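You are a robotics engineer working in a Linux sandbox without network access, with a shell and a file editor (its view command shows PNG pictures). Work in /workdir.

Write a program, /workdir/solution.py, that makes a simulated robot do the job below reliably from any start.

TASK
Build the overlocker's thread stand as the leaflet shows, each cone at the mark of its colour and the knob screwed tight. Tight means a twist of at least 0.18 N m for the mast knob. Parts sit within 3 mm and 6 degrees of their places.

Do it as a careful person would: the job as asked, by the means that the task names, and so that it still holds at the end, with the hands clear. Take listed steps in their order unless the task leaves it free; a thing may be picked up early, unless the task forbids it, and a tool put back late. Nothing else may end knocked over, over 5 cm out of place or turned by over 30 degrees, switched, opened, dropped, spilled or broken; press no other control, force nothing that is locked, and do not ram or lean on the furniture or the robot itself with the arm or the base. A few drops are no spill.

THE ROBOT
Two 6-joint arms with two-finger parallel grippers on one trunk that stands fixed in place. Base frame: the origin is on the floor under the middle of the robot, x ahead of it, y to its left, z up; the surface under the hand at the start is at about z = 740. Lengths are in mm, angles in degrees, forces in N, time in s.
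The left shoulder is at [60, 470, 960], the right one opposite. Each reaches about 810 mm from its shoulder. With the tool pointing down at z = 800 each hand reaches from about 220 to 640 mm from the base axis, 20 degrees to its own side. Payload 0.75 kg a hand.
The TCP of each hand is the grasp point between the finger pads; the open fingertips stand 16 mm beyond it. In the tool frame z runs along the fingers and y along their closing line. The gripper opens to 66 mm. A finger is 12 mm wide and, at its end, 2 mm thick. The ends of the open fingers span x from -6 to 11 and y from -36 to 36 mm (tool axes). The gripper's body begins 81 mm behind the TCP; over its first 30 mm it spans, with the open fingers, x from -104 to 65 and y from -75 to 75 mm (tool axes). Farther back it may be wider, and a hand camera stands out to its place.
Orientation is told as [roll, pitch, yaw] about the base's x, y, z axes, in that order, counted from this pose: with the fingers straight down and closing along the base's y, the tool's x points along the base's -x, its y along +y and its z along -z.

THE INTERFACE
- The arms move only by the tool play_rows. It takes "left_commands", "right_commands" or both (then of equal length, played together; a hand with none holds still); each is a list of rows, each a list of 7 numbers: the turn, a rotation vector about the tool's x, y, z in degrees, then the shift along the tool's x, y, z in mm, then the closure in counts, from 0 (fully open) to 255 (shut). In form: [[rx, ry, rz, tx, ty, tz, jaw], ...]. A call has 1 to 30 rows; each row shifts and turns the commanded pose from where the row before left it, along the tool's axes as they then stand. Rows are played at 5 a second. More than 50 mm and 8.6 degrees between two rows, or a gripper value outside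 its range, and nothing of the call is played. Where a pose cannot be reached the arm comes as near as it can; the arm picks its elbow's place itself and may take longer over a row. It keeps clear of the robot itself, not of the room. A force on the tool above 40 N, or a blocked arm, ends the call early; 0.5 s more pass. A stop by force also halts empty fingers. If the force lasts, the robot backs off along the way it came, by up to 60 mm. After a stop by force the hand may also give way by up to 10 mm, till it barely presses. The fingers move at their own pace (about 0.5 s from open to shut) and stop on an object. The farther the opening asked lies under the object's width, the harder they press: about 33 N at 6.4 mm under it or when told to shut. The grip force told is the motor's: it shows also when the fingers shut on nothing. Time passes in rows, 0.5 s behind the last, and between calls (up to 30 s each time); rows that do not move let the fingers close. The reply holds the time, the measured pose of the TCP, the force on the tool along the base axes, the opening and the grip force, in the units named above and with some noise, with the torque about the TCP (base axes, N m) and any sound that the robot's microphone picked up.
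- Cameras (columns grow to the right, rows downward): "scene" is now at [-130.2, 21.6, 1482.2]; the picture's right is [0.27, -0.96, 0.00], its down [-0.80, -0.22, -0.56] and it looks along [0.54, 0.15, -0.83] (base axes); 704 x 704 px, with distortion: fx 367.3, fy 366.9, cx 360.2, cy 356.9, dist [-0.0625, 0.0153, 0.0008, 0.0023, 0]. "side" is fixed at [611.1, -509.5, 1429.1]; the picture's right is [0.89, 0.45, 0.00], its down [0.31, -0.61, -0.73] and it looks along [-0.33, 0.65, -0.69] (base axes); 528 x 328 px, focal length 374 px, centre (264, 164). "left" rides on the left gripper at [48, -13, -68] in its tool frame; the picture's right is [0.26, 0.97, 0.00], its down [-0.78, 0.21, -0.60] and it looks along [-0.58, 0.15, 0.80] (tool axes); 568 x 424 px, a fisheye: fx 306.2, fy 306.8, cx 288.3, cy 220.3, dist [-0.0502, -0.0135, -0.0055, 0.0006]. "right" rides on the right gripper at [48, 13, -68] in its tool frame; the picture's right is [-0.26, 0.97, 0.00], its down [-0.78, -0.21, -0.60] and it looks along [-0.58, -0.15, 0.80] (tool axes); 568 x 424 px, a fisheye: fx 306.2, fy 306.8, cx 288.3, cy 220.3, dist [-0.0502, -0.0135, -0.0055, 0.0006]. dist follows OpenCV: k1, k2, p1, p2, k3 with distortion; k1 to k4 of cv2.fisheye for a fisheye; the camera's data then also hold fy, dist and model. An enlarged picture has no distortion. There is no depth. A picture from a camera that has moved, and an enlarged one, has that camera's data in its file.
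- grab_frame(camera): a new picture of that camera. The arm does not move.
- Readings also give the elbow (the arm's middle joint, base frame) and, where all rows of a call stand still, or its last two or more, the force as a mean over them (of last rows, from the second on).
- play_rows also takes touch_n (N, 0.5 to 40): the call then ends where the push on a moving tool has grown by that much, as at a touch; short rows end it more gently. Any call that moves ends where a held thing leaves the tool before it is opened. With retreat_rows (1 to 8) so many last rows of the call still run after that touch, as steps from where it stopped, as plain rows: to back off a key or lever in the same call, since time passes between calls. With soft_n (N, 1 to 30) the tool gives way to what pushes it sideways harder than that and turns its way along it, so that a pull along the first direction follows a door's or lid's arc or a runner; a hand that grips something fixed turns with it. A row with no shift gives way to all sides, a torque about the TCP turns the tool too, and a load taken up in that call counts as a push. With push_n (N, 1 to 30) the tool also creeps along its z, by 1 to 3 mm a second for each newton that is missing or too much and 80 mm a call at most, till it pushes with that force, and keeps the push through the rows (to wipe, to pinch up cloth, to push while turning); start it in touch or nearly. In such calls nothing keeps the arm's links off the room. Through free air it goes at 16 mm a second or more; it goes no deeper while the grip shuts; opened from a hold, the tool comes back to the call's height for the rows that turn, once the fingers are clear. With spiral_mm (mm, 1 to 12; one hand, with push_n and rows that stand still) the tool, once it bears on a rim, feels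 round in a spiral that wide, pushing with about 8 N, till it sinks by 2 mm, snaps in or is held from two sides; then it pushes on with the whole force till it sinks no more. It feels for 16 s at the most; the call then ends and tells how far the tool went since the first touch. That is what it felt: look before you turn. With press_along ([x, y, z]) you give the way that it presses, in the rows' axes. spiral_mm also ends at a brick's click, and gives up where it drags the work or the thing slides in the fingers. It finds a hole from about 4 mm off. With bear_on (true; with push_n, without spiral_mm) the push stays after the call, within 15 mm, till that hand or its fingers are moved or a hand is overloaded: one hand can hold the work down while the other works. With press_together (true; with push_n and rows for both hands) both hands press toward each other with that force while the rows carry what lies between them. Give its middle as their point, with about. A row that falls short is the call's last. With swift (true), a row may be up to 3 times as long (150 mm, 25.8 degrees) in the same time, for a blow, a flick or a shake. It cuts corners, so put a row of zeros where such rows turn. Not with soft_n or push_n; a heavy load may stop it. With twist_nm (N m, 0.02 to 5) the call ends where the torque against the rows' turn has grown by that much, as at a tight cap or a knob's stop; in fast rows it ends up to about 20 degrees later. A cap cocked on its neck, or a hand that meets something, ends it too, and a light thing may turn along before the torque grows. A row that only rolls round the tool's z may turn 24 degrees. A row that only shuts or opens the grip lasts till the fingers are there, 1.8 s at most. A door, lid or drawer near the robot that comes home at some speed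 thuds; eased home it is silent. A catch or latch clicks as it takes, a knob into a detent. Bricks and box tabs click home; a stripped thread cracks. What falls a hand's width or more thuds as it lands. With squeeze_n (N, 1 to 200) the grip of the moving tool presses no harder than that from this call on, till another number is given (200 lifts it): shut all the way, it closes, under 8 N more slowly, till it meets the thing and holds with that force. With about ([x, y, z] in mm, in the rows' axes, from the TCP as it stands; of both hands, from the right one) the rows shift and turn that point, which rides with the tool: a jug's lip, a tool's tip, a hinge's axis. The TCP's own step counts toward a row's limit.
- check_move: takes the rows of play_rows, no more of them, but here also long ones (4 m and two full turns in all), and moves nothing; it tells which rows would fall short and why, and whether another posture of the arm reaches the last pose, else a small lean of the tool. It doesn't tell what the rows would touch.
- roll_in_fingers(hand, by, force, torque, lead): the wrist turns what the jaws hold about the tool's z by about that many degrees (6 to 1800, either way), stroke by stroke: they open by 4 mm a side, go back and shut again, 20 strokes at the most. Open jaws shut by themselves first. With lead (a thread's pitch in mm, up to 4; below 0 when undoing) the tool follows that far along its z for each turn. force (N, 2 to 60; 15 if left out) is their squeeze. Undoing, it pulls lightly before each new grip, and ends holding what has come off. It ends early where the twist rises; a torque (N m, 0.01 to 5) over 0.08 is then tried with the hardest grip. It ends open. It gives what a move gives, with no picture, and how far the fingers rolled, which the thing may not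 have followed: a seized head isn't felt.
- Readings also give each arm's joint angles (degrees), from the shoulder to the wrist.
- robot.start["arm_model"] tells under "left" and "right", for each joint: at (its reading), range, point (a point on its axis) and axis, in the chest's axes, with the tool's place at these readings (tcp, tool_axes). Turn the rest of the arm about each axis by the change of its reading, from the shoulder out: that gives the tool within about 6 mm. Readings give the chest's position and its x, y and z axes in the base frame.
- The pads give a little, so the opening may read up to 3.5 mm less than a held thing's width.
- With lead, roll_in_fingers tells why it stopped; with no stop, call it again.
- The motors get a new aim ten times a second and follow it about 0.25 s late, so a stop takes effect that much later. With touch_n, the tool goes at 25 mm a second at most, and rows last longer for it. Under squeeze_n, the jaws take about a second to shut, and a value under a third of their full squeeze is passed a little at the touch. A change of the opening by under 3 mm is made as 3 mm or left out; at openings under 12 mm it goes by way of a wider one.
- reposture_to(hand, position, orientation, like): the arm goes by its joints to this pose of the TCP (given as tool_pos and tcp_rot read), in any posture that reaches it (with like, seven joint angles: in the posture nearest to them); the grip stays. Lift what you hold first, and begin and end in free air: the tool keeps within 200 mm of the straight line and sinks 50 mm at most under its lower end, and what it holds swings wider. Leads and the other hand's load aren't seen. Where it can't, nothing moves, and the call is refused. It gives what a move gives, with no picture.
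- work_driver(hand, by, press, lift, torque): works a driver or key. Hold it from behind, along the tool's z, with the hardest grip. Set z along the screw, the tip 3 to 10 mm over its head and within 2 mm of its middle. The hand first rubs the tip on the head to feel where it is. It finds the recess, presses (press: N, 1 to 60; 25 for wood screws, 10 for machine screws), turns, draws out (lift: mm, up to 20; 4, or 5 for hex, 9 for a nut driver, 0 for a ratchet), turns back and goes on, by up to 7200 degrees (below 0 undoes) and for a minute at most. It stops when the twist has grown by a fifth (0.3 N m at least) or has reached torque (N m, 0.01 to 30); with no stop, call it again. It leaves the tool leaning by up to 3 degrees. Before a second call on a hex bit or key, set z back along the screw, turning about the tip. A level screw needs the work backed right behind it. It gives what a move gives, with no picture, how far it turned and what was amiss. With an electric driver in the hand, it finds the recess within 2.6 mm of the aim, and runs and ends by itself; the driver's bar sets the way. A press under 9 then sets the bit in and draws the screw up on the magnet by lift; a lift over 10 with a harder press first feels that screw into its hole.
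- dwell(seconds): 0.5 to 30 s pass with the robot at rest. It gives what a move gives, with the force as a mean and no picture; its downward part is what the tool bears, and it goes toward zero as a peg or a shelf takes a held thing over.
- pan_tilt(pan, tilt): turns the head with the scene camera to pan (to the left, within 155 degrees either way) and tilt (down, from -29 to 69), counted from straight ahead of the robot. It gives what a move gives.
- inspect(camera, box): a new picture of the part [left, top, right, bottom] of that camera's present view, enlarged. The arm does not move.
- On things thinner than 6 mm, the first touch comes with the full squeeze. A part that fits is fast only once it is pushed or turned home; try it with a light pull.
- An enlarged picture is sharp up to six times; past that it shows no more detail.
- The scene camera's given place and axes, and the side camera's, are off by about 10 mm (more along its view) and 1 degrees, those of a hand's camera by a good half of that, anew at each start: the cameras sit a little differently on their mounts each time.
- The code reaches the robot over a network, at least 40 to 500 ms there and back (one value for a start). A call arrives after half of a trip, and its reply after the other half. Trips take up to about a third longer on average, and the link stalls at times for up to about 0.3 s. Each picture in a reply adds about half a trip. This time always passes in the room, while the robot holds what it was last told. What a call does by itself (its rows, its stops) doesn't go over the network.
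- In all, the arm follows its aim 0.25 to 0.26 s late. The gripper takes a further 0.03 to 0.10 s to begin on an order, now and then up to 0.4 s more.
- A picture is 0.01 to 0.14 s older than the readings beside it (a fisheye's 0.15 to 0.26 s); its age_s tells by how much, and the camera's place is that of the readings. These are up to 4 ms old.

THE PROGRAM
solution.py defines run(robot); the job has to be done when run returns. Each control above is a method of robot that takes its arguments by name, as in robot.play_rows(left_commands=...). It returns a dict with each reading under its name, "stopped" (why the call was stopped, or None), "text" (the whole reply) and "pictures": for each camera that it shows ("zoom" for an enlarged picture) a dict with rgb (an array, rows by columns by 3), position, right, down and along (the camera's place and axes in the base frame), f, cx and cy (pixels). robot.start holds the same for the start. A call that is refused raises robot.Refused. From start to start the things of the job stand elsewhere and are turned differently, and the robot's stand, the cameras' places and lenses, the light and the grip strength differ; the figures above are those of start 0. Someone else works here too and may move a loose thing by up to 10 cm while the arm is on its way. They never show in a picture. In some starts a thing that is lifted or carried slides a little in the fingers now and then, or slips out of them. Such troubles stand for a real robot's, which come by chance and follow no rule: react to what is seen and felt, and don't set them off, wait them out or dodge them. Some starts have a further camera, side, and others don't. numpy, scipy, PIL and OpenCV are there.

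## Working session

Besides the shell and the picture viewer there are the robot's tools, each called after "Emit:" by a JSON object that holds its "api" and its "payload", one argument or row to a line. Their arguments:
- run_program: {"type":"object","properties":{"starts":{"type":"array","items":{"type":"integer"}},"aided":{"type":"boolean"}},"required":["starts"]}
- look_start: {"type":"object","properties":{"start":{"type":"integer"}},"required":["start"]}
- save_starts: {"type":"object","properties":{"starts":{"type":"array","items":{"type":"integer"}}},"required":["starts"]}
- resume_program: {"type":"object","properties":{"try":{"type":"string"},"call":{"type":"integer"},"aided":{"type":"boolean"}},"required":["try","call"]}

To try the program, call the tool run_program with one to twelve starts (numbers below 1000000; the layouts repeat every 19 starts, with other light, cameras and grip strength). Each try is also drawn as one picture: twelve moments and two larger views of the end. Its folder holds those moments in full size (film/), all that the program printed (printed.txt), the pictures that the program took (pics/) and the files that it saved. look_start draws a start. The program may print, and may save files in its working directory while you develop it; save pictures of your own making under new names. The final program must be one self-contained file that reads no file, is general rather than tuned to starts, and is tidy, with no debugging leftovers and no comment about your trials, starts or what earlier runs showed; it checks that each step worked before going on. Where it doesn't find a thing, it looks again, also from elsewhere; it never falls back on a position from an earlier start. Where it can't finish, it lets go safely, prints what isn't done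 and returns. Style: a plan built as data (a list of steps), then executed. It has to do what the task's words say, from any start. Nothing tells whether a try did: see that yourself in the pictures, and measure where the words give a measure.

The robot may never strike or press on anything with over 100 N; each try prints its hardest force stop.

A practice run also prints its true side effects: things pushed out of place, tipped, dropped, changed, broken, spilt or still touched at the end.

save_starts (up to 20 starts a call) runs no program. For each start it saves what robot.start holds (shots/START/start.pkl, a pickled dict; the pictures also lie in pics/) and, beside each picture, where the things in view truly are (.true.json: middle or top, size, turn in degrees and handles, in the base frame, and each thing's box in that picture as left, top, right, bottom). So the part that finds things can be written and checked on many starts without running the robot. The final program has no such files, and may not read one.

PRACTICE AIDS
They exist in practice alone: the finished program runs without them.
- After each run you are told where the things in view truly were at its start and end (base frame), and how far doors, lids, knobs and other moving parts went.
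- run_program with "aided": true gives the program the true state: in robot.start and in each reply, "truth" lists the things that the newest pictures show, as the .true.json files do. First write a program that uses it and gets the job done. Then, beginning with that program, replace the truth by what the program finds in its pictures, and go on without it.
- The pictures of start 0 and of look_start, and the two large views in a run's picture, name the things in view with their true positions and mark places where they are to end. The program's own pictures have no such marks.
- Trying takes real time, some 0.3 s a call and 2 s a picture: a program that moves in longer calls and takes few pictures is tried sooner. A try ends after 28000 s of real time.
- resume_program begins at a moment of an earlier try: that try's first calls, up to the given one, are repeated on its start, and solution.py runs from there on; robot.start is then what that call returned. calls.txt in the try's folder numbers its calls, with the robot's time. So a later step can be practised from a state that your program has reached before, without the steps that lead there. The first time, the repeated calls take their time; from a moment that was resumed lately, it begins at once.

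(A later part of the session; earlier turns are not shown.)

```bash
cd /workdir; cat src/a_geom.py src/d_arm.py
```

```text
"""Builds the overlocker's thread stand: pads, inserts, cones, mast, guide bar, knob.

Lengths are in mm, angles in degrees, poses are 4 x 4 matrices. The arms and cameras are
first calibrated on the stand itself; every part is then measured by fitting its outline
to the edges in the pictures, on the table, in the hand and in its place.
"""
from collections import defaultdict
from contextlib import suppress
from dataclasses import dataclass
from functools import cached_property
from itertools import product

import cv2
import numpy as np

X, Y, Z = np.eye(3)


# ---------------------------------------------------------------- geometry

def unit(v):
    v = np.asarray(v, float)
    return v / np.maximum(np.linalg.norm(v, axis=-1, keepdims=True), 1e-12)


def size(v):
    return float(np.linalg.norm(v))


def rot(v):
    """The rotation matrix of a rotation vector."""
    return cv2.Rodrigues(np.radians(np.asarray(v, float)))[0]


def rotvec(R):
    v = np.array([R[2, 1] - R[1, 2], R[0, 2] - R[2, 0], R[1, 0] - R[0, 1]]) / 2
    turn = np.arctan2(size(v), (R[0, 0] + R[1, 1] + R[2, 2] - 1) / 2)
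    if turn > 3:
        return np.degrees(cv2.Rodrigues(np.ascontiguousarray(R))[0].ravel())
    return np.degrees(turn) * unit(v)


def angle(a, b):
    return float(np.degrees(np.arccos(np.clip(unit(a) @ unit(b), -1, 1))))


def swing(a, b):
    """The least rotation that takes the direction a to b."""
    return rot(unit(np.cross(a, b) + 1e-9 * X) * angle(a, b))


def wrap(a, period=360):
    return (a + period / 2) % period - period / 2


def heading(v):
    return float(np.degrees(np.arctan2(v[1], v[0])))


def level(direction):
    """The level unit vector with this heading."""
    return rot(direction * Z)[:, 0]


def pose(R=np.eye(3), p=(0, 0, 0)):
    T = np.eye(4)
    T[:3, :3], T[:3, 3] = R, p
    return T


def shift(p):
    return pose(p=p)


def inv(T):
    return pose(T[:3, :3].T, -T[:3, :3].T @ T[:3, 3])


def at(T, points):
    return np.asarray(points, float) @ T[:3, :3].T + T[:3, 3]


def nudge(x):
    """The pose of six numbers: a rotation vector and a shift."""
    return pose(rot(x[:3]), x[3:])


def gap(A, B):
    """The six numbers that take the pose A to B, in A's axes."""
    D = inv(A) @ B
    return np.r_[rotvec(D[:3, :3]), D[:3, 3]]


def between(A, B, share):
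    return A @ nudge(gap(A, B) * share)


def turned(T, R, centre):
    """The pose T turned by R about a point."""
    return pose(R, centre - R @ centre) @ T


def jacobian(function, x, step=0.01):
    value = function(x)
    return value, np.array([function(x + step * e) - value for e in np.eye(len(x))]).T / step


def grid(*axes):
    return np.array(list(product(*axes)), float)


def span(reach, step):
    return np.arange(-reach, reach + step / 2, step)


# ---------------------------------------------------------------- the arms

JOINTS = [0, 1, 3, 4, 5, 6]
FRICTION = np.array([0.07, 1.0, 0.4, 0.15, 0.15, 0.1])


class Setback(Exception):
    """Something went wrong that another attempt may put right."""


class Arm:
    """One arm: its kinematics, its calibration, and moves that allow for the joints' friction."""

    def __init__(self, robot, side):
        self.robot, self.side = robot, side
        start, model = robot.start, robot.start["arm_model"][side]
        points, axes = np.array(model["point"])[JOINTS], np.array(model["axis"])[JOINTS]
        self.limits = np.array(model["range"])[JOINTS]
        self.shoulder = points[1] + start["chest position"]
        self.sense = np.sign(axes[0, 2])
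        self.upper, self.fore = size(points[2] - points[1]), size(points[4] - points[2])
        self.hand = size(model["tcp"] - points[4])
        self.crook = angle(points[2] - points[1], Z) - model["at"][1]
        self.offsets = np.zeros(6)
        self.read(start)
        self.told_mount = inv(self.fk(self.q)) @ View(start["pictures"][side]).told
        self.mount = self.told_mount
        self.aim = self.q.copy()
        self.forget_friction()
        self.opening = OPEN
        self.load = None
        self.lost = False

    def order(self, control, **arguments):
        try:
            self.read(control(**arguments))
        except self.robot.Refused as refusal:
            self.forget_aim()
            raise Setback(f"the {self.side} arm refused a move ({refusal})") from refusal

    def read(self, reply):
        turns = reply[self.side + "_tcp_rot"]
        R = rot(turns[2] * Z) @ rot(turns[1] * Y) @ rot(turns[0] * X) @ rot(180 * Y)
        self.q = self.ik(pose(R, reply[self.side + "_tool_pos"]), strict=False)
        self.width = reply[self.side + "_gripper_width"]
        self.grip = reply[self.side + "_finger_force"]
        self.force = np.array(reply[self.side + "_force"])
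        self.reply = reply

    def skeleton(self, q):
        """The elbow, the wrist and the tool's pose at these joint angles."""
        waist = rot(self.sense * q[0] * Z)
        elbow = self.shoulder + self.upper * (waist @ rot((q[1] + self.crook) * Y))[:, 2]
        forearm = waist @ rot((q[1] + q[2]) * Y)
        wrist = elbow + self.fore * forearm[:, 2]
        R = forearm @ rot(self.sense * q[3] * Z) @ rot(q[4] * Y) @ rot(self.sense * q[5] * Z)
        return elbow, wrist, pose(R, wrist + self.hand * R[:, 2])

    def fk(self, q):
        return self.skeleton(q)[2]

    def ik(self, T, strict=True):
        """The joint angles for a pose, or None where it is not well within reach."""
        wrist = T[:3, 3] - self.hand * T[:3, 2] - self.shoulder
        cosine = (wrist @ wrist - self.upper ** 2 - self.fore ** 2) / (2 * self.upper * self.fore)
        if strict and cosine > 0.975:
            return None
        bend = np.arccos(np.clip(cosine, -1, 1))
        rise = np.arctan2(self.fore * np.sin(bend), self.upper + self.fore * np.cos(bend))
        pitch = angle(wrist, Z) - np.degrees(rise)
        R = (rot(heading(wrist) * Z) @ rot((pitch + np.degrees(bend)) * Y)).T @ T[:3, :3]
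        q = np.array([heading(wrist), pitch - self.crook, np.degrees(bend) + self.crook,
                      heading(R[:, 2]), angle(R[:, 2], Z), heading([-R[2, 0], R[2, 1]])])
        q[[0, 3, 5]] *= self.sense
        margin = np.array([5, 4, 4, 12, 6, 8])
        within = (q > self.limits[:, 0] + margin).all() and (q < self.limits[:, 1] - margin).all()
        return q if not strict or (within and q[4] > 18) else None

    @property
    def joints(self):
        """The true joint angles."""
        return self.q + self.offsets

    @property
    def T(self):
        """The tool's true pose."""
        return self.fk(self.joints)

    @property
    def correction(self):
        """What takes the camera's told pose to its true one."""
        return self.T @ self.mount @ inv(self.fk(self.q) @ self.told_mount)

    def balls(self, q, gripper):
        """The forearm and the gripper, given as balls in the tool's frame, at these joint angles."""
        elbow, wrist, T = self.skeleton(q)
        return np.vstack([np.c_[np.linspace(wrist, elbow, 7), np.full(7, 42)],
                          np.c_[at(T, gripper[:, :3]), gripper[:, 3]]])

    def play(self, aims, opening=None, **options):
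        """Plays one row towards each aim, given in joint angles as the motors read them."""
        self.opening = self.opening if opening is None else opening
        jaw = int(round(255 * (1 - np.clip(self.opening / OPEN, 0, 1))))
        last, rows = self.aim, []
        for aim in aims:
            step = gap(self.fk(last), self.fk(aim))
            most = 23.9 if np.allclose(last[:5], aim[:5]) else 8.2
            pieces = int(max(size(step[:3]) / most, size(step[3:]) / 48)) + 1
            poses = [self.fk(q) for q in np.linspace(last, aim, pieces + 1)]
            rows += [[*map(float, gap(a, b).round(5)), jaw] for a, b in zip(poses, poses[1:])]
            last = aim
        self.aim = np.array(last)
        for first in range(0, len(rows), 30):
            self.order(self.robot.play_rows, **{self.side + "_commands": rows[first:first + 30]}, **options)
            if self.reply["stopped"] or "out of reach" in self.reply["text"]:
                self.forget_aim()
                return self.reply["stopped"] or "out of reach"
        return None

    def find_aim(self):
        """In free air, gives the motors a known aim again."""
        position, turns = self.reply[self.side + "_tool_pos"], self.reply[self.side + "_tcp_rot"]
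        self.read(self.reply)
        self.aim, self.lost = self.q.copy(), False
        with suppress(Setback):
            self.order(self.robot.reposture_to, hand=self.side, position=position, orientation=turns,
                       like=self.reply[self.side + "_joint angles"])

    def forget_aim(self):
        self.aim, self.lost = self.q.copy(), True

    def forget_friction(self):
        self.ahead, self.behind = FRICTION, -FRICTION

    def lead(self, motion):
        """How far the aim has to run ahead of each joint for it to make this motion."""
        middle, half = (self.ahead + self.behind) / 2, (self.ahead - self.behind) / 2
        return middle + half * np.clip(motion / 0.08, -1, 1)

    def follow(self, path, opening=None, learn=True, **options):
        """Runs through true joint angles, a row for each."""
        path = np.array(path) - self.offsets
        motions = np.diff(np.vstack([self.q, path]), axis=0)
        aims = [q + self.lead(motion) for q, motion in zip(path, motions)]
        stopped = self.play(aims + aims[-1:], opening, **options)
        if learn and not stopped:
            self.learn_friction(motions[-1], path[-1] - self.q)
        return stopped

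    def learn_friction(self, motion, short):
        forward, backward, short = motion > 0.08, motion < -0.08, np.clip(short, -2 * FRICTION, 2 * FRICTION)
        self.ahead = self.ahead + 0.5 * short * forward
        self.behind = self.behind + 0.5 * short * backward
        band = np.clip(self.ahead - self.behind, 1.2 * FRICTION, 3 * FRICTION)
        self.behind = np.where(forward, self.ahead - band, self.behind)
        self.ahead = self.behind + band

    def rest(self, opening=None, rows=1, **options):
        """Takes the strain off the joints, so that they do not creep, and sets the fingers."""
        return self.play([self.q + self.lead(np.zeros(6))] * rows, opening, **options)

    def roll(self, to, step, **options):
        """Turns the last joint alone to an angle, counted clockwise."""
        goal = np.r_[self.aim[:5], to * self.sense]
        return self.play(np.linspace(self.aim, goal, int(size(goal - self.aim) / step) + 2)[1:], **options)

    def straight(self, goal, step=30.0, start=None):
        """Joint angles along the straight way to a pose, or None where it leaves the reach."""
        path = [self.joints if start is None else start]
        T = self.fk(path[0])
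        way = gap(T, goal)
        count = int(max(size(way[3:]) / step, size(way[:3]) / min(6.0, step / 2))) + 1
        for k in range(1, count + 1):
            q = self.ik(between(T, goal, k / count), strict=k == count)
            if q is None or np.abs(q - path[-1]).max() > 30:
                return None
            path.append(q)
        return path[1:]

    def sweep(self, start, end, step=42.0):
        """Joint angles along the straight way between two postures, eased at both ends."""
        poses = [self.fk(q) for q in np.linspace(start, end, 9)]
        ways = np.array([gap(a, b) for a, b in zip(poses, poses[1:])])
        rows = 8 * max(np.linalg.norm(ways[:, 3:], axis=1).max() / step,
                       np.linalg.norm(ways[:, :3], axis=1).max() / 7.2, np.abs(end - start).max() / 100)
        speeds = np.r_[0.5, np.ones(int(rows)), 0.5]
        return [start + (end - start) * share for share in np.cumsum(speeds) / speeds.sum()]

    def slide(self, goal, step=30.0, learn=True):
        """Moves the tool straight to a pose."""
        path = self.straight(goal, step)
        if path is None:
            raise Setback(f"the {self.side} arm cannot reach its goal")
        return self.follow(path, learn=learn)

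    def settle(self, goal, tolerance, tries, point=(0, 0, 0), slack=1.0, learn=True):
        """Corrects the pose until a point that rides with the tool is in place; its height may be slacker."""
        miss, stopped = np.inf, None
        for attempt in range(tries + 1):
            before, miss = miss, size((at(goal, point) - at(self.T, point)) / (1, 1, slack))
            if miss < tolerance or attempt == tries or stopped or miss > max(5, 0.8 * before):
                return miss
            stopped = self.slide(goal, learn=learn)
```

```bash
cd /workdir; cat src/g_parts.py src/h_cell.py
```

```text
# ---------------------------------------------------------------- the parts

def grip(height, depth, tilt, offset=3.5):
    """The tool's pose on a part: its fingertips depth beyond the point at this height on the axis."""
    R = tool_turn(0, tilt)
    return pose(R, height * Z - R @ [offset, 0, 16 - depth])


def grips(holds, tilts, offset=3.5):
    return [grip(height, depth, tilt, offset) for (height, depth), tilt in product(holds, tilts)]


def both(*tilts):
    return [0] + [sign * tilt for tilt in tilts for sign in (1, -1)]


@dataclass(eq=False)
class Kind:
    """What a part looks like and how it is handled. The spare grips do for carrying it, not for fitting it."""

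    name: str
    shape: object
    paint: np.ndarray
    leans: tuple
    grips: list
    spare: list
    turns: tuple
    squeeze: float
    colour: str = None

    def width(self, held):
        """How wide the part is between the fingertips."""
        if isinstance(self.shape, Prism):
            return 2 * self.shape.half[0]
        return 2 * self.shape.radius_at(np.clip(at(inv(held), 12 * Z)[2], 2, self.shape.height - 2))

    def outline_in_hand(self, held, opening):
        """The outline as the fingers leave it: foam is squashed to their opening."""
        give = max(0, 1 - (opening + 1.4) / self.width(held)) if self.shape is PAD else 0
        squash = np.eye(9)
        squash[:6, :6] -= give * np.kron(np.eye(2), np.outer(held[1, :3], held[1, :3]))
        return lambda eye: self.shape.outline(eye) @ squash


SIGHT = 450.0
ALL_ROUND = tuple(range(0, 360, 15))
PAD_GRIPS = [grip(1.6 + 0.03 * abs(tilt), 0, tilt, 3.5 + 3 * np.sign(tilt))
             for tilt in (-20, -30, -10, 0, -40, 10, -50, 20, 30, 40, 50)]
PADS = Kind("foam pad", PAD, DARK, (0,), PAD_GRIPS[:6], PAD_GRIPS[6:], ALL_ROUND, 4)
INSERTS = Kind("centring insert", INSERT, BRIGHT, (0, 96, 180),
               grips([(19, 7)], both(10, 20, 30, 45, 60)), grips([(19, 7)], (135, -135)), ALL_ROUND, 20)
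CONES = {colour: Kind(colour + " cone", cone_shape(tint), tint, (0, 96.5),
                      grips([(66, 7)], both(12, 25)) + grips([(54, 8)], both(40, 55, 70, 85)[1:]), [],
                      ALL_ROUND, 30, colour) for colour, tint in TINTS.items()}
MASTS = Kind("mast", MAST, ANY, (90,), grips([(148, 4), (128, 4)], (-60, -50, -70, -80, -90)), [],
             (0, 90, 180, 270), 200)
BARS = Kind("guide bar", BAR, DARK, (0,), [pose(rot(90 * Z)) @ each for each in grips([(6, 4)], both(12, 24, 36))], [],
            (0, 180), 200)
KNOBS = Kind("knob", KNOB, TINTS["red"], (0, 90, 180), grips([(12, 8)], (0,), 0),
             grips([(12, 5)], both(15, 30, 45, 60, 135)[1:]), ALL_ROUND, 20, "red")


@dataclass(eq=False)
class Part:
    """A part at the pose T, which sure pictures in a row have borne out, or held by an arm.

    failed lists the poses of the tool in which an attempt to take it up came to nothing.
    """

    kind: Kind
    T: np.ndarray = None
    sure: int = 0
    placed: bool = False
    holder: Arm = None
    held: np.ndarray = None
    failed: tuple = ()

    @property
    def shape(self):
        return self.kind.shape

    @property
    def middle(self):
        return at(self.T, self.shape.middle)


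def ground_level(scene, points, supports=GROUND):
    """The height of the table, the board, the base or a rest under each point."""
    local = at(inv(scene.stand), points)[..., None, :2]
    centres, halves = supports.boxes[:, 0], supports.boxes[:, 1]
    over = (np.abs(local - centres[:, :2]) < halves[:, :2]).all(-1)
    return scene.stand[2, 3] + np.where(over, (centres + halves)[:, 2], TABLE_TOP).max(-1)


def laid(scene, shape, R, middle):
    """The pose of a part, turned by R, that rests on the ground under this middle."""
    T = pose(R, middle - R @ shape.middle)
    points = at(T, shape.hull)
    return shift((ground_level(scene, points) - points[:, 2]).max() * Z) @ T


def straddles(scene, shape, T):
    """Whether a part lies over an edge of the ground."""
    return np.ptp(ground_level(scene, at(T, shape.hull))) > 0


def on_table(scene, points):
    x, y, _ = np.moveaxis(at(inv(scene.stand), points), -1, 0)
    return (x > -280) & (x < np.where(np.abs(y) < 235, 135, 330)) & (np.abs(y) < 590)


def looks_like(view, white, kind, T):
    """Whether the picture has the part's colour where the part would be."""
    points = at(T, kind.shape.hull)
    points = points.mean(0) + 0.8 * (points - points.mean(0))
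    inside = view.silhouette(points) & (view.depth > size(points.mean(0) - view.eye) - kind.shape.height / 2)
    around = view.silhouette(at(T, kind.shape.hull), 9) & ~view.silhouette(at(T, kind.shape.hull), 3)
    if inside.sum() < 30 or not around.any():
        return False
    hue, chroma = hue_and_chroma(view.rgb[inside] / white)
    if kind.colour:
        return np.mean((np.abs(wrap(hue - HUES[kind.colour])) < 24) & (chroma > 0.15)) > 0.25
    grey = np.median(view.rgb[inside].mean(1))
    if kind.paint is DARK:
        return np.median(chroma) < 0.3 and grey < 0.8 * np.percentile(view.rgb[around].mean(1), 70)
    return np.median(chroma) < 0.3 and grey > 0.35 * np.percentile(view.rgb[::4, ::4], 90)


def fit_resting(scene, view, kind, T, doubt, loose=False):
    """Fits a part that rests near the pose T, at most doubt off it."""
    middle = at(T, kind.shape.middle)
    lean, rise = (12, 4) if loose or straddles(scene, kind.shape, T) else (1.5, 1.5)
    noise = max(0.8 if isinstance(kind.shape, Prism) else 0.5, 0.25 * view.scale(middle))
    seen = fit([view], kind.shape.outline, T, (lean, lean, 10, doubt, doubt, rise),
               max(3.5, doubt * view.scale(middle)), shift(middle), noise)
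    if kind is MASTS and abs(seen.T[2, 2]) < 0.5:
        seen.T = seen.T @ pose(rot(wrap(heading(seen.T[2]), 90) * Z))
    return seen


def overhead(scene, view, height, step):
    """The table from above at a height over the board, the places of its cells, and which of them count."""
    corner = scene.stand[:2, 3] - [290, 600]
    picture, places = top_view(view, scene.stand[2, 3] + BOARD_TOP + height, corner,
                               (int(630 / step), int(1200 / step)), step)
    near = np.linalg.norm(places - view.eye, axis=-1) < SIGHT
    return picture, places, view.shows(places) & on_table(scene, places) & near


def blob_guesses(scene, view, kind):
    """For each spot that stands out in a round part's colour, the ways in which the part may rest there."""
    shape = kind.shape
    picture, places, valid = overhead(scene, view, min(0.8 * shape.height, 35), 3.0)
    stain, weight = np.log(picture + 8) @ kind.paint.astype(np.float32), valid.astype(np.float32)
    narrow, wide = [cv2.GaussianBlur(stain * weight, (0, 0), blur) / (cv2.GaussianBlur(weight, (0, 0), blur) + 1e-3)
                    for blur in (shape.radius / 7, shape.radius / 2)]
    response = (narrow - wide) * cv2.erode(weight, np.ones((5, 5)))
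    peaks = (response > (0.07 if kind.colour else 0.04)) & (response == cv2.dilate(response, np.ones((11, 11))))
    for place in places[peaks][np.argsort(-response[peaks])][:4 if kind.colour else 14]:
        guesses = []
        for lean in kind.leans:
            height = shape.radius if lean % 180 else 0.75 * shape.height
            middle = view.on_level(view.project(place), ground_level(scene, place) + height)[0]
            turns = [rot(yaw * Z) @ rot(lean * Y) for yaw in (ALL_ROUND if lean % 180 else (0,))]
            if not lean and straddles(scene, shape, shift(middle)):
                turns += [rot(16 * scene.stand[:3, :3] @ level(yaw)) for yaw in (0, 90, 180, 270)]
            reach, step = (12 + shape.height / 3.5, 3) if not lean % 180 else (6 + shape.height / 8, 3)
            guesses += [(laid(scene, shape, R, middle), grid(*[span(reach, step)] * 2, (0,))) for R in turns]
        yield guesses


def line_guesses(scene, view, kind):
    """For each pair of rests and each long straight edge, the ways in which a long part may lie there."""
    lying, flips = (rot(90 * Y), (0, 180)) if kind.leans[0] else (rot(90 * Z), (0,))
    for x in np.unique(RESTS.boxes[:, 0, 0]):
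        turns = [rot((90 + flip) * Z) @ lying for flip in flips]
        yield [(scene.stand @ pose(R, (x, 0, RESTS.height + 6) - R @ kind.shape.middle),
                grid(span(10, 2), span(15, 3), (0,))) for R in turns]
    picture, places, valid = overhead(scene, view, 18, 1.0)
    grey = np.clip(picture.mean(2) * 150 / np.median(view.rgb), 0, 255).astype(np.uint8)
    found = cv2.createLineSegmentDetector(quant=1.0).detect(grey)[0]
    ends = [] if found is None else np.clip(found.reshape(-1, 2, 2), 0, np.subtract(grey.shape[::-1], 1))
    lines = [(b - a, (a + b).astype(int) // 2) for a, b in ends if 30 < size(b - a) < 290]
    lines = [(way, cell) for way, cell in lines if valid[cell[1], cell[0]]]
    for way, cell in sorted(lines, key=lambda found: -size(found[0]))[:24]:
        reach = kind.shape.half.max() - size(way) / 2 + 12
        turns = [rot((heading(way[::-1]) + flip) * Z) for flip in flips]
        yield [(shift(rise * Z) @ laid(scene, kind.shape, R @ lying, places[cell[1], cell[0]]),
                grid(span(max(reach, 12), 3), span(16, 2), (0,)) @ R.T) for R in turns for rise in (0, 10)]


def supported(scene, shape, T):
    """Whether a part in this pose touches the ground or the rests, without sinking into them."""
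    points = at(T, shape.hull)
    under = np.maximum(ground_level(scene, points), ground_level(scene, points, RESTS))
    return abs((points[:, 2] - under).min()) < 5


def merit(seen):
    """How far a sighting is to be believed; a part with a short outline or on its side less so."""
    return seen.score + 0.03 * seen.T[2, 2] - 2 / max(seen.count, 1)


def vacant(scene, shape, T):
    """Whether a part in this pose would keep out of the things that are known."""
    points = at(T, shape.middle + 0.9 * (shape.skin - shape.middle))
    things = scene.fixtures() + [(part.shape, part.T) for part in scene.known() if part.sure]
    return room(as_balls(points), things) > -2.5


def search(scene, view, white, kind):
    """The parts of a kind that a view shows and that are not yet known, best first."""
    found = []
    for guesses in (blob_guesses if isinstance(kind.shape, Lathe) else line_guesses)(scene, view, kind):
        rough = sorted((best_shift(view, kind.shape.outline, T, shifts) for T, shifts in guesses), key=merit)
        rough = [guess for guess in rough if guess.score > 0.2 and supported(scene, kind.shape, guess.T)]
        found += [fit_resting(scene, view, kind, guess.T, 4) for guess in rough[-3:]]
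    for seen in sorted(found, key=merit, reverse=True):
        astray = kind is MASTS and room(as_balls(at(seen.T, kind.shape.skin)), [(RESTS, scene.stand)]) > 3
        if (merit(seen) > 0.8 + 0.07 * astray and whole(view, kind, seen) and vacant(scene, kind.shape, seen.T)
                and looks_like(view, white, kind, seen.T)):
            yield seen


def whole(view, kind, seen, share=0.7):
    """Whether most of the part's outline is in sight."""
    return seen.count >= share * len(kind.shape.outline(at(inv(seen.T), view.eye)))


# ---------------------------------------------------------------- looking and moving

OVERHEAD = 905.0
SAG = np.array([0.3, 0.3, 0.3, 1.2, 1.2, 1.2])
SIDES = {"left": 1, "right": -1}
SURVEY = ((-140, 0), (-110, -290), (30, -330), (-90, 260), (30, 300), (-70, 460), (150, 430),
          (-170, -180), (-60, -470), (40, 0), (150, -400), (-190, 380))


class Cell:
    """The robot at the table: it moves its arms clear of things and keeps the scene up to date."""

    def __init__(self, robot):
        self.robot = robot
        self.arms = [Arm(robot, side) for side in SIDES]
        self.whites = {}
        self.scene = self.calibration = None

    def park(self, arm):
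        place = arm.shoulder + [270, -20 * SIDES[arm.side], 110]
        goal = arm.ik(pose(tool_turn(0), place))
        if np.abs(goal - arm.joints).max() > 3:
            self.travel(arm, goal)

    def travel(self, arm, goal, opening=None):
        if arm.lost:
            arm.find_aim()
        stops = route(self.scene, arm, goal) if self.scene else [goal]
        path = [q for a, b in zip([arm.joints] + stops, stops) for q in arm.sweep(a, b)]
        if arm.follow(path, opening, learn=False):
            raise Setback(f"the {arm.side} arm was stopped on its way")

    def move(self, arm, goal, opening=None):
        """Takes an arm to a posture, with the other one out of its way."""
        self.park(self.arms[arm is self.arms[0]])
        self.travel(arm, goal, opening)

    def picture(self, arm, box=None):
        """A picture from a hand's camera, or an enlarged part of it, in its true place."""
        if box is None:
            picture = self.robot.grab_frame(camera=arm.side)["pictures"][arm.side]
        else:
            picture = self.robot.inspect(camera=arm.side, box=box)["pictures"]["zoom"]
        view = View(picture, arm.correction)
        if box is None:
            arm.q = arm.ik(view.told @ inv(arm.told_mount), strict=False)
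        return view

    def mask(self, arm, view, but=None):
        """Notes in a view what the fingers, the platform and the other parts hide."""
        view.uncover()
        for side in (1, -1):
            view.cover(at(arm.T, finger_points(arm.width, side)), 0, int(view.f[0] / 80))
        if but is not None and but.holder:
            return
        if arm.load:
            view.cover(at(arm.T @ arm.load.held, arm.load.shape.hull), 0, 8)
        edge = PLATFORM.middle + PLATFORM.half * [1, 0, 1]
        for y in span(560, 80):
            view.cover(edge + grid((-150, -50, 0), (y - 40, y, y + 40), (-30, 0)), size(edge + y * Y - view.eye) - 40)
        for part in self.scene.known(but):
            if part.sure:
                view.cover(at(part.T, part.shape.hull))

    def stand_shape(self, eye):
        return stand_outline(eye, self.scene.colours)

    def find_stand(self):
        """Looks for the stand with the head, turning it until the stand shows."""
        found = find_stand(View(self.robot.start["pictures"]["scene"]))
        for pan in (20, 0, 40, -20):
            if found:
                break
            for arm in self.arms:
                self.park(arm)
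            self.robot.pan_tilt(pan=pan, tilt=52)
            found = find_stand(View(self.robot.grab_frame(camera="scene")["pictures"]["scene"]))
        if not found:
            raise Setback("the stand is not in sight")
        self.calibration = Calibration(self.arms, found[0])
        self.scene = Scene(self.calibration.stand, found[1])

    def sight_fingers(self, arm):
        """Measures where a hand's camera sits, from the fingers in its picture."""
        view = self.picture(arm)
        view.T = arm.mount

        def shape(_):
            return finger_outline(arm.width)

        rough = best_shift(view, shape, np.eye(4), grid(span(13.5, 1.5), span(12, 1.5), span(18, 2)))
        seen = fit([view], shape, rough.T, (0.6, 0.6, 0.6, 4, 4, 4), 5, view.T)
        if seen.good(0.7, 30):
            self.calibration.add(arm, None, inv(seen.T) @ view.T, seen.information)
        return seen.good(0.7, 30)

    def sight_stand(self, arm, view, doubt=1.0):
        """Improves the calibration from the stand in a hand's picture, and sets the scene as it shows there."""
        self.scene.move_to(self.calibration.stand)
        self.mask(arm, view)
        T = self.scene.stand
        if doubt > 10:
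            found = find_stand(view)
            T = found[0] if found else best_shift(view, self.stand_shape, T, grid(*[span(40, 2)] * 2, (0,)), 3).T
        spread = min(doubt, 8) * np.array([0.25, 0.25, 0.35, 1, 1, 1])
        seen = fit([view], self.stand_shape, T, 3 * spread, 3 + 1.4 * min(doubt, 8), view.T)
        if not (seen.good(0.6, 70) or doubt <= 1 and seen.good(0.78)):
            return False
        camera = inv(seen.T) @ view.T
        self.calibration.add(arm, arm.q, camera, seen.information)
        view.T = arm.correction @ view.told
        rest = gap(inv(self.calibration.stand) @ view.T, camera)
        rest = np.linalg.solve(seen.information + np.diag(1 / SAG ** 2), seen.information @ rest)
        self.scene.move_to(view.T @ nudge(-rest) @ inv(view.T) @ self.calibration.stand)
        if self.whites.get(arm) is None:
            self.whites[arm] = white_of(view, self.scene.stand)
        return True

    def calibrate(self, arm, count):
        """Looks at the fingers and the stand from several postures, until the arm is calibrated."""
        tried, fingers, sightings = [], 0, 0
        while (sightings < count or fingers < 2) and len(tried) < count + 5:
            target = at(self.scene.stand, (-20, 0 if arm.side == "left" else -80, 0))
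            goal = vantage(self.scene, arm, target, 290 if arm.side == "left" else 380, tried, OVERHEAD)
            if goal is None:
                break
            tried.append(goal)
            self.move(arm, goal, (44, OPEN)[fingers > 0])
            arm.rest()
            if fingers < 2:
                fingers += self.sight_fingers(arm)
            sightings += self.sight_stand(arm, self.picture(arm), (40, 6, 3)[min(sightings, 2)])
        if sightings < 2 or not fingers:
            raise Setback(f"the {arm.side} hand's camera could not be calibrated")

    def prepare(self, kinds):
        """Finds the stand and calibrates both arms on it; the parts of these kinds are then to be found."""
        for attempts_left in (2, 1, 0):
            try:
                self.find_stand()
                for arm, count in zip(self.arms, (6, 3)):
                    self.calibrate(arm, count)
                self.scene.parts = [Part(kind) for kind in kinds]
                return
            except Setback:
                if not attempts_left:
                    raise

    def observe(self, arm, target=None):
        """Takes a picture and brings the places of the loose parts up to date with it."""
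        scene, view = self.scene, self.picture(arm)
        self.sight_stand(arm, view)
        for part in scene.known():
            if not part.placed and size(part.middle - view.eye) < SIGHT:
                self.follow_part(arm, view, part, part is target)
        for kind in dict.fromkeys(part.kind for part in scene.parts):
            missing = [part for part in scene.parts if part.kind is kind and not part.sure]
            if missing:
                self.mask(arm, view)
                for _, seen in zip(missing, search(scene, view, self.whites[arm], kind)):
                    middle = at(seen.T, kind.shape.middle)
                    part = min((part for part in missing if not part.sure),
                               key=lambda part: np.inf if part.T is None else size(middle - part.middle))
                    part.T, part.sure = seen.T, 1
        return view

    def follow_part(self, arm, view, part, aimed):
        """Fits a known part anew if enough of it is in sight, and notes if it has gone."""
        self.mask(arm, view, part)
        best = 0
        for loose in (False, True):
            seen = fit_resting(self.scene, view, part.kind, part.T, 5 + 3 * loose, loose)
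            if not whole(view, part.kind, seen, 0.35 if aimed else 0.75):
                return
            if part.kind is MASTS:
                other = fit_resting(self.scene, view, MASTS, turned(seen.T, rot(180 * Z), part.middle), 5, loose)
                seen = other if other.good(seen.score + 0.08, 0.8 * seen.count) else seen
            alike = part.sure > 1 and seen.good(0.8) or looks_like(view, self.whites[arm], part.kind, seen.T)
            if seen.good(0.62 if aimed else 0.78) and alike:
                part.T, part.sure = seen.T, part.sure + 1
                return
            best = max(best, seen.score)
        if aimed or part.sure < 2 or best < 0.5:
            part.sure = 0

    def look_at(self, target, distance, tried):
        """Brings a hand's camera over a point, turned unlike the postures tried; None if none can."""
        for arm in sorted(self.arms, key=lambda arm: size(target - arm.shoulder) - 60 * SIDES[arm.side]):
            goal = vantage(self.scene, arm, target, distance, tried, OVERHEAD)
            if goal is not None:
                tried.append(goal)
                self.move(arm, goal, OPEN)
                arm.rest()
                return arm
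        tried.append(self.arms[0].joints)
        return None

    def survey(self):
        """Looks at the parts that are in doubt, and all over the table, until each has been seen twice."""
        parts, visits = self.scene.parts, defaultdict(list)
        spots = [(spot, at(self.scene.stand, (*spot, BOARD_TOP)), 0.5) for spot in SURVEY]
        for _ in range(45):
            if all(part.sure > 1 for part in parts):
                return
            wanted = [(part, part.middle, part.sure) for part in self.scene.known() if part.sure < 2]
            wanted += [] if all(part.sure for part in parts) else spots
            key, target, _ = min(wanted, key=lambda want: want[2] + 2 * len(visits[want[0]]))
            arm = self.look_at(target, max(210, 290 - 35 * len(visits[key])), visits[key])
            if arm:
                self.observe(arm)
            for part in parts:
                if part.sure == 1 and len(visits[part]) > 2:
                    part.T, part.sure, visits[part] = None, 0, []
        raise Setback("not found: " + ", ".join(part.kind.name for part in parts if part.sure < 2))
```

```bash
cd /workdir; cat src/i_handling.py
```

```text
# ---------------------------------------------------------------- handling the parts

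BACK = 70.0
FINGERTIPS = np.array([3.5, 0, 12])


@dataclass
class Hold:
    """A way for a hand to be on a part: the tool's pose in the part's frame."""

    cost: float
    grip: np.ndarray = None


def opening_for(kind, grip, taking):
    return min(OPEN, kind.width(inv(grip)) + (18 if taking else 10))


def best_hold(scene, arm, part, T, grip, rise, taking=False):
    """The best turn of a grip about the axis of a part at T, from where it is to go up by rise."""
    gripper, things = gripper_balls(opening_for(part.kind, grip, taking)), scene.things(part)
    steps = [shift(-back * Z) for back in (0, 12, 24, 45, BACK)[:5 if taking else 3]]
    options = []
    for turn in part.kind.turns:
        turned_grip = pose(rot(turn * Z)) @ grip
        tool = T @ turned_grip
        if tool[2, 2] < 0.05 and abs(tool[2, 1]) < 0.45:
            poses = [tool @ step for step in steps] + [shift(share * rise * Z) @ tool for share in (0.2, 0.5, 1)]
            qs = [arm.ik(poses[k]) for k in (0, len(steps) - 1, -1)]
            if all(q is not None for q in qs) and np.ptp(qs, axis=0).max() < 60:
                jinx = sum(8 * np.exp(-(size(gap(tool, other)) / 25) ** 2) for other in part.failed if taking)
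                options.append((max(strain(arm, q) for q in qs) + 3 * abs(tool[2, 1]) + jinx, turned_grip, poses))
    best = Hold(np.inf)
    for cost, turned_grip, poses in sorted(options, key=lambda option: option[0]):
        if cost + 14 / FAR >= best.cost:
            break
        balls = np.array([np.c_[at(each, gripper[:, :3]), gripper[:, 3]] for each in poses])
        free = room(balls, things).min()
        if free > 2 and cost + 14 / free < best.cost and room(balls[0], scene.ground()) > (-10 if part.holder else 0.2):
            best = Hold(cost + 14 / free, turned_grip)
    return best


def carry_plan(scene, arms, part, T, goal, rise, spare=()):
    """The cost, the arm and the grip by which a part at T best gets to the goal in one go; or None."""
    plans = []
    for arm, (rank, grip) in product(arms, enumerate([*part.kind.grips, *spare])):
        cost = 0.15 * rank
        if not plans or cost < min(plans, key=lambda plan: plan[0])[0]:
            take = best_hold(scene, arm, part, T, grip, 35, True)
            if take.grip is not None:
                cost += take.cost + best_hold(scene, arm, part, goal, grip, rise).cost
                if cost < np.inf:
                    plans.append((cost, arm, take.grip))
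    return min(plans, key=lambda plan: plan[0], default=None)


def free_spots(scene, part, near):
    """Places on the bare board or table with room for a part, the handiest first."""
    radius = part.shape.half.max()
    spots = at(scene.stand, grid(np.arange(-195, 150, 15), span(520, 15), (0,)))
    spots[:, 2] = ground_level(scene, spots)
    rims = spots[:, None] + (radius + 2) * ring(12)
    spots = spots[(np.ptp(ground_level(scene, rims), axis=1) == 0) & on_table(scene, spots)
                  & (spots[:, 2] < scene.stand[2, 3] - 5)]
    column = np.c_[np.outer((5, 25, 60, 90), Z), np.full(4, radius)]
    free = room(as_balls(spots)[:, None] + column, scene.things(part))
    return spots[free > 12][np.argsort(near(spots[free > 12]) + 300 / free[free > 12])]


class Handler:
    """Takes parts up, carries them, and puts them down or into their places."""

    def __init__(self, cell):
        self.cell, self.scene, self.arms = cell, cell.scene, cell.arms

    def plan(self, part, goal, rise):
        """The arm and the grip for the next leg, and its end if that is not the goal; empty if none will do.

        A part that is upside down is first laid on its side.
        """
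        scene = self.scene
        direct = carry_plan(scene, self.arms, part, part.T, goal, rise)
        best = (direct[0], *direct[1:], None) if direct else (np.inf,)
        if best[0] > 9:
            for via in self.stopovers(part, goal):
                second = (8,) if part.T[2, 2] < -0.7 else carry_plan(scene, self.arms, part, via, goal, rise)
                first = second and carry_plan(scene, self.arms, part, part.T, via, 35, part.kind.spare)
                if first and max(first[0], second[0]) + 3 < best[0]:
                    best = (max(first[0], second[0]) + 3, *first[1:], via)
                    if best[0] < 11:
                        break
        return best[1:]

    def stopovers(self, part, goal):
        """Poses in which a part may be put down on its way, to be taken anew."""
        giver, taker = [min(self.arms, key=lambda arm: size(point - arm.shoulder)) for point in (part.middle, goal[:3, 3])]

        def near(spots):
            reaches = [np.linalg.norm((spots - arm.shoulder)[:, :2], axis=1) for arm in (giver, taker)]
            return np.maximum(np.max(reaches, axis=0), 420) + 0.1 * np.linalg.norm(spots - part.middle, axis=1)

        chosen = []
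        for spot in free_spots(self.scene, part, near):
            if all(size(spot - other) > 35 for other in chosen) and len(chosen) < 8:
                chosen.append(spot)
                inward = rot(heading(taker.shoulder - spot) * Z)
                for lean in part.kind.leans[:1 + (angle(part.T[:3, 2], Z) > 45)]:
                    yield laid(self.scene, part.shape, inward @ rot(lean * Y), spot)

    def pick(self, arm, part, grip):
        """Takes a part up; False if it turns out to lie otherwise than planned."""
        cell, kind = self.cell, part.kind
        planned = part.T @ grip
        failed, part.failed = part.failed, (*part.failed, planned)
        cell.move(arm, arm.ik(planned @ shift(-BACK * Z), strict=False), OPEN)
        arm.rest()
        cell.observe(arm, part)
        tool = part.T @ grip
        change, opening = gap(planned, tool), opening_for(kind, grip, True)
        balls = np.array([arm.balls(arm.ik(tool @ shift(-back * Z), strict=False), gripper_balls(opening))
                          for back in (0, 15, 35)])
        blocked = room(balls, self.scene.things(part)).min() < -1
        if not part.sure or blocked or size(change[:3]) > 7 or size(change[3:]) > 6:
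            part.failed = failed
            return False
        arm.rest(opening)
        self.carry(arm, tool @ shift(-14 * Z), 20)
        arm.settle(tool @ shift(-10 * Z), 1.5, 2, slack=2)
        self.carry(arm, tool, 5)
        if arm.settle(tool, 1.5, 2) > 4:
            raise Setback(f"the fingers did not get round the {kind.name}")
        self.take(arm, part, kind.squeeze)
        return True

    def take(self, arm, part, squeeze):
        """Shuts the fingers on a part, which centres it between them."""
        arm.rest(0, 3, squeeze_n=squeeze)
        kind, held = part.kind, inv(arm.T) @ part.T
        if not 0.7 * kind.width(held) < arm.width < kind.width(held) + 4:
            part.sure = 0
            raise Setback(f"the fingers missed the {kind.name}")
        between_fingers = at(held, at(inv(held), FINGERTIPS)[2] * Z)
        if isinstance(part.shape, Prism):
            face = held[:3, np.abs(held[1, :3]).argmax()]
            held = turned(held, swing(face, np.sign(face[1]) * Y), between_fingers)
        part.holder, part.held, arm.load = arm, shift(-between_fingers[1] * Y) @ held, part

    def carry(self, arm, tool, step, free=True):
        """Moves the tool straight; only a move through free air tells of the joints' friction."""
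        if arm.slide(tool, step, learn=free):
            raise Setback(f"the {arm.side} arm was stopped")

    def holds(self, arm):
        """Whether the arm still has its load; if not, the part counts as lost."""
        part = arm.load
        if part and arm.width < 0.6 * part.kind.width(part.held):
            self.let_go(arm)
            part.sure = 0
        return arm.load is not None

    def let_go(self, arm):
        part = arm.load
        part.T, part.holder, arm.load = arm.T @ part.held, None, None

    def measure(self, arm):
        """Measures how the part sits in the hand, and improves the calibration on the stand."""
        cell, part = self.cell, arm.load
        view = cell.picture(arm)
        cell.mask(arm, view, part)
        tool, shape = arm.T, part.kind.outline_in_hand(part.held, arm.width)
        pivot, expected = tool @ shift(FINGERTIPS), tool @ part.held
        seen = fit([view], shape, expected, (0.7, 0.7, 0.7, 1.5, 0.7, 1.5), 10, pivot, 0.7)
        sightings = [(merit(seen) + 0.06, seen)]
        for turn, slid in [(0, 2)] + [(turn, 11) for turn in both(10, 20, 32)]:
            guess = turned(expected, rot(turn * tool[:3, 1]), pivot[:3, 3])
            shifts = grid(span(slid, 1), (0,), span(slid, 1)) @ tool[:3, :3].T
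            guess = best_shift(view, shape, guess, shifts, 2.5).T
            seen = fit([view], shape, guess, (2, 6, 2, 3, 1, 3), 12, pivot, 0.7)
            sightings.append((merit(seen) - 0.005 * size(gap(inv(pivot) @ expected, inv(pivot) @ seen.T)), seen))
            if max(belief for belief, _ in sightings) > 0.66:
                break
        belief, seen = max(sightings, key=lambda sighting: sighting[0])
        if belief < 0.4 or not self.holds(arm):
            raise Setback(f"the {part.kind.name} does not show in the hand")
        part.held = inv(tool) @ seen.T
        cell.sight_stand(arm, view)
        return view

    def lined_up(self, arm, goal):
        """The tool's pose that has the part at the goal, with the least turn."""
        part = arm.load
        now = arm.T @ part.held
        R = swing(now[:3, 2], goal[:3, 2]) @ now[:3, :3]
        if isinstance(part.shape, Prism):
            period = 360 / len(part.kind.turns)
            R = rot(-wrap(heading(goal[:3, :3].T @ R[:, 0]), period) * goal[:3, 2]) @ R
        return pose(R, goal[:3, 3]) @ inv(part.held)

    def hover(self, arm, place, rise):
        """Carries the part to rise over its place, and measures it there."""
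        part = arm.load
        for _ in range(3):
            held = part.held
            hold = best_hold(self.scene, arm, part, place(), inv(held), rise)
            if hold.grip is None:
                raise Setback(f"the {part.kind.name} sits badly in the hand")
            self.cell.move(arm, arm.ik(shift(rise * Z) @ place() @ hold.grip))
            arm.rest()
            self.measure(arm)
            if size(gap(held, part.held)[:3]) < 6:
                return

    def set_down(self, arm, T):
        """Puts the part down on the table in this pose."""
        local = inv(self.scene.stand) @ T
        self.hover(arm, lambda: self.scene.stand @ local, 35)
        self.seat(arm, self.lined_up(arm, self.scene.stand @ local))
        self.release(arm)

    def put_away(self, arm):
        """Puts the part back where it lay, or on a free spot, if need be turned as the hand can manage."""
        part = arm.load
        now = arm.T @ part.held
        spots = [part.T, *self.stopovers(part, now)]
        spots += [laid(self.scene, part.shape, R, at(T, part.shape.middle))
                  for R in (now[:3, :3], tool_turn(0) @ part.held[:3, :3]) for T in spots]
        for T in spots:
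            if best_hold(self.scene, arm, part, T, inv(part.held), 35).grip is not None:
                with suppress(Setback):
                    return self.set_down(arm, T)
                if not self.holds(arm):
                    return
        raise Setback(f"there is no place to put the {part.kind.name} down")

    def seat(self, arm, tool):
        """Lowers the load, the last of the way slowly, until it or the hand comes to the ground."""
        free = room(arm.balls(arm.ik(tool, strict=False), gripper_balls(arm.width)), self.scene.ground())
        tool = shift(-min(free, 1.5) * Z) @ tool
        if arm.T[2, 3] > tool[2, 3] + 13:
            self.carry(arm, shift(9.5 * Z) @ tool, 12)
        arm.slide(tool, 4, learn=False)

    def release(self, arm):
        part = arm.load
        arm.rest(opening_for(part.kind, inv(part.held), False), 2)
        self.let_go(arm)
        self.withdraw(arm)

    def lower_until_touch(self, arm):
        path = arm.straight(shift((self.scene.stand[2, 3] + TABLE_TOP - arm.T[2, 3]) * Z) @ arm.T, 4)
        if path:
            arm.follow(path, learn=False, touch_n=8)

    def back_off(self, arm):
        """Opens an empty hand and draws it back, if it is close to anything."""
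        balls = arm.balls(arm.joints, gripper_balls(arm.width))
        if room(balls, self.scene.things() + self.scene.ground()) < 20:
            arm.rest(max(arm.opening, min(OPEN, arm.width + 12)), 2)
            self.withdraw(arm)

    def withdraw(self, arm):
        tool = arm.T
        for back, step in ((20, 8), (BACK, 25), (45, 25)):
            if arm.ik(tool @ shift(-back * Z)) is not None and gap(tool, arm.T)[5] > 10 - back:
                arm.slide(tool @ shift(-back * Z), step, learn=False)

    def mate(self, arm, place, depth, test):
        """Lowers the part test mm into its place, which is depth deep, trying anew where it catches."""
        part = arm.load
        self.hover(arm, place, depth + 14)
        first = part.held
        for offset in [np.zeros(3)] * 2 + list(1.3 * ring(6)[[0, 3, 1, 4, 2, 5]]) + list(2.4 * ring(6)):
            tool = shift(offset) @ self.lined_up(arm, place())
            self.carry(arm, shift((depth + 7) * Z) @ tool, 6)
            self.carry(arm, shift((depth + 4) * Z) @ tool, 6)
            if arm.settle(shift((depth + 3) * Z) @ tool, 0.8, 3, part.held[:3, 3], slack=3) > 4:
                raise Setback(f"the {arm.side} arm is held up")
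            self.carry(arm, shift((depth - test) * Z) @ tool, 3, free=False)
            self.measure(arm)
            foot = (inv(place()) @ arm.T @ part.held)[:3, 3]
            if foot[2] < depth - test + 3 and size(foot[:2]) < 5:
                return
            self.carry(arm, shift((depth + 12 - foot[2]) * Z) @ arm.T, 8, free=False)
            if size(gap(first, part.held)[:3]) > 12:
                raise Setback(f"the {part.kind.name} has turned in the hand")
            arm.rest()
            self.measure(arm)
        raise Setback(f"the {part.kind.name} does not go in")
```

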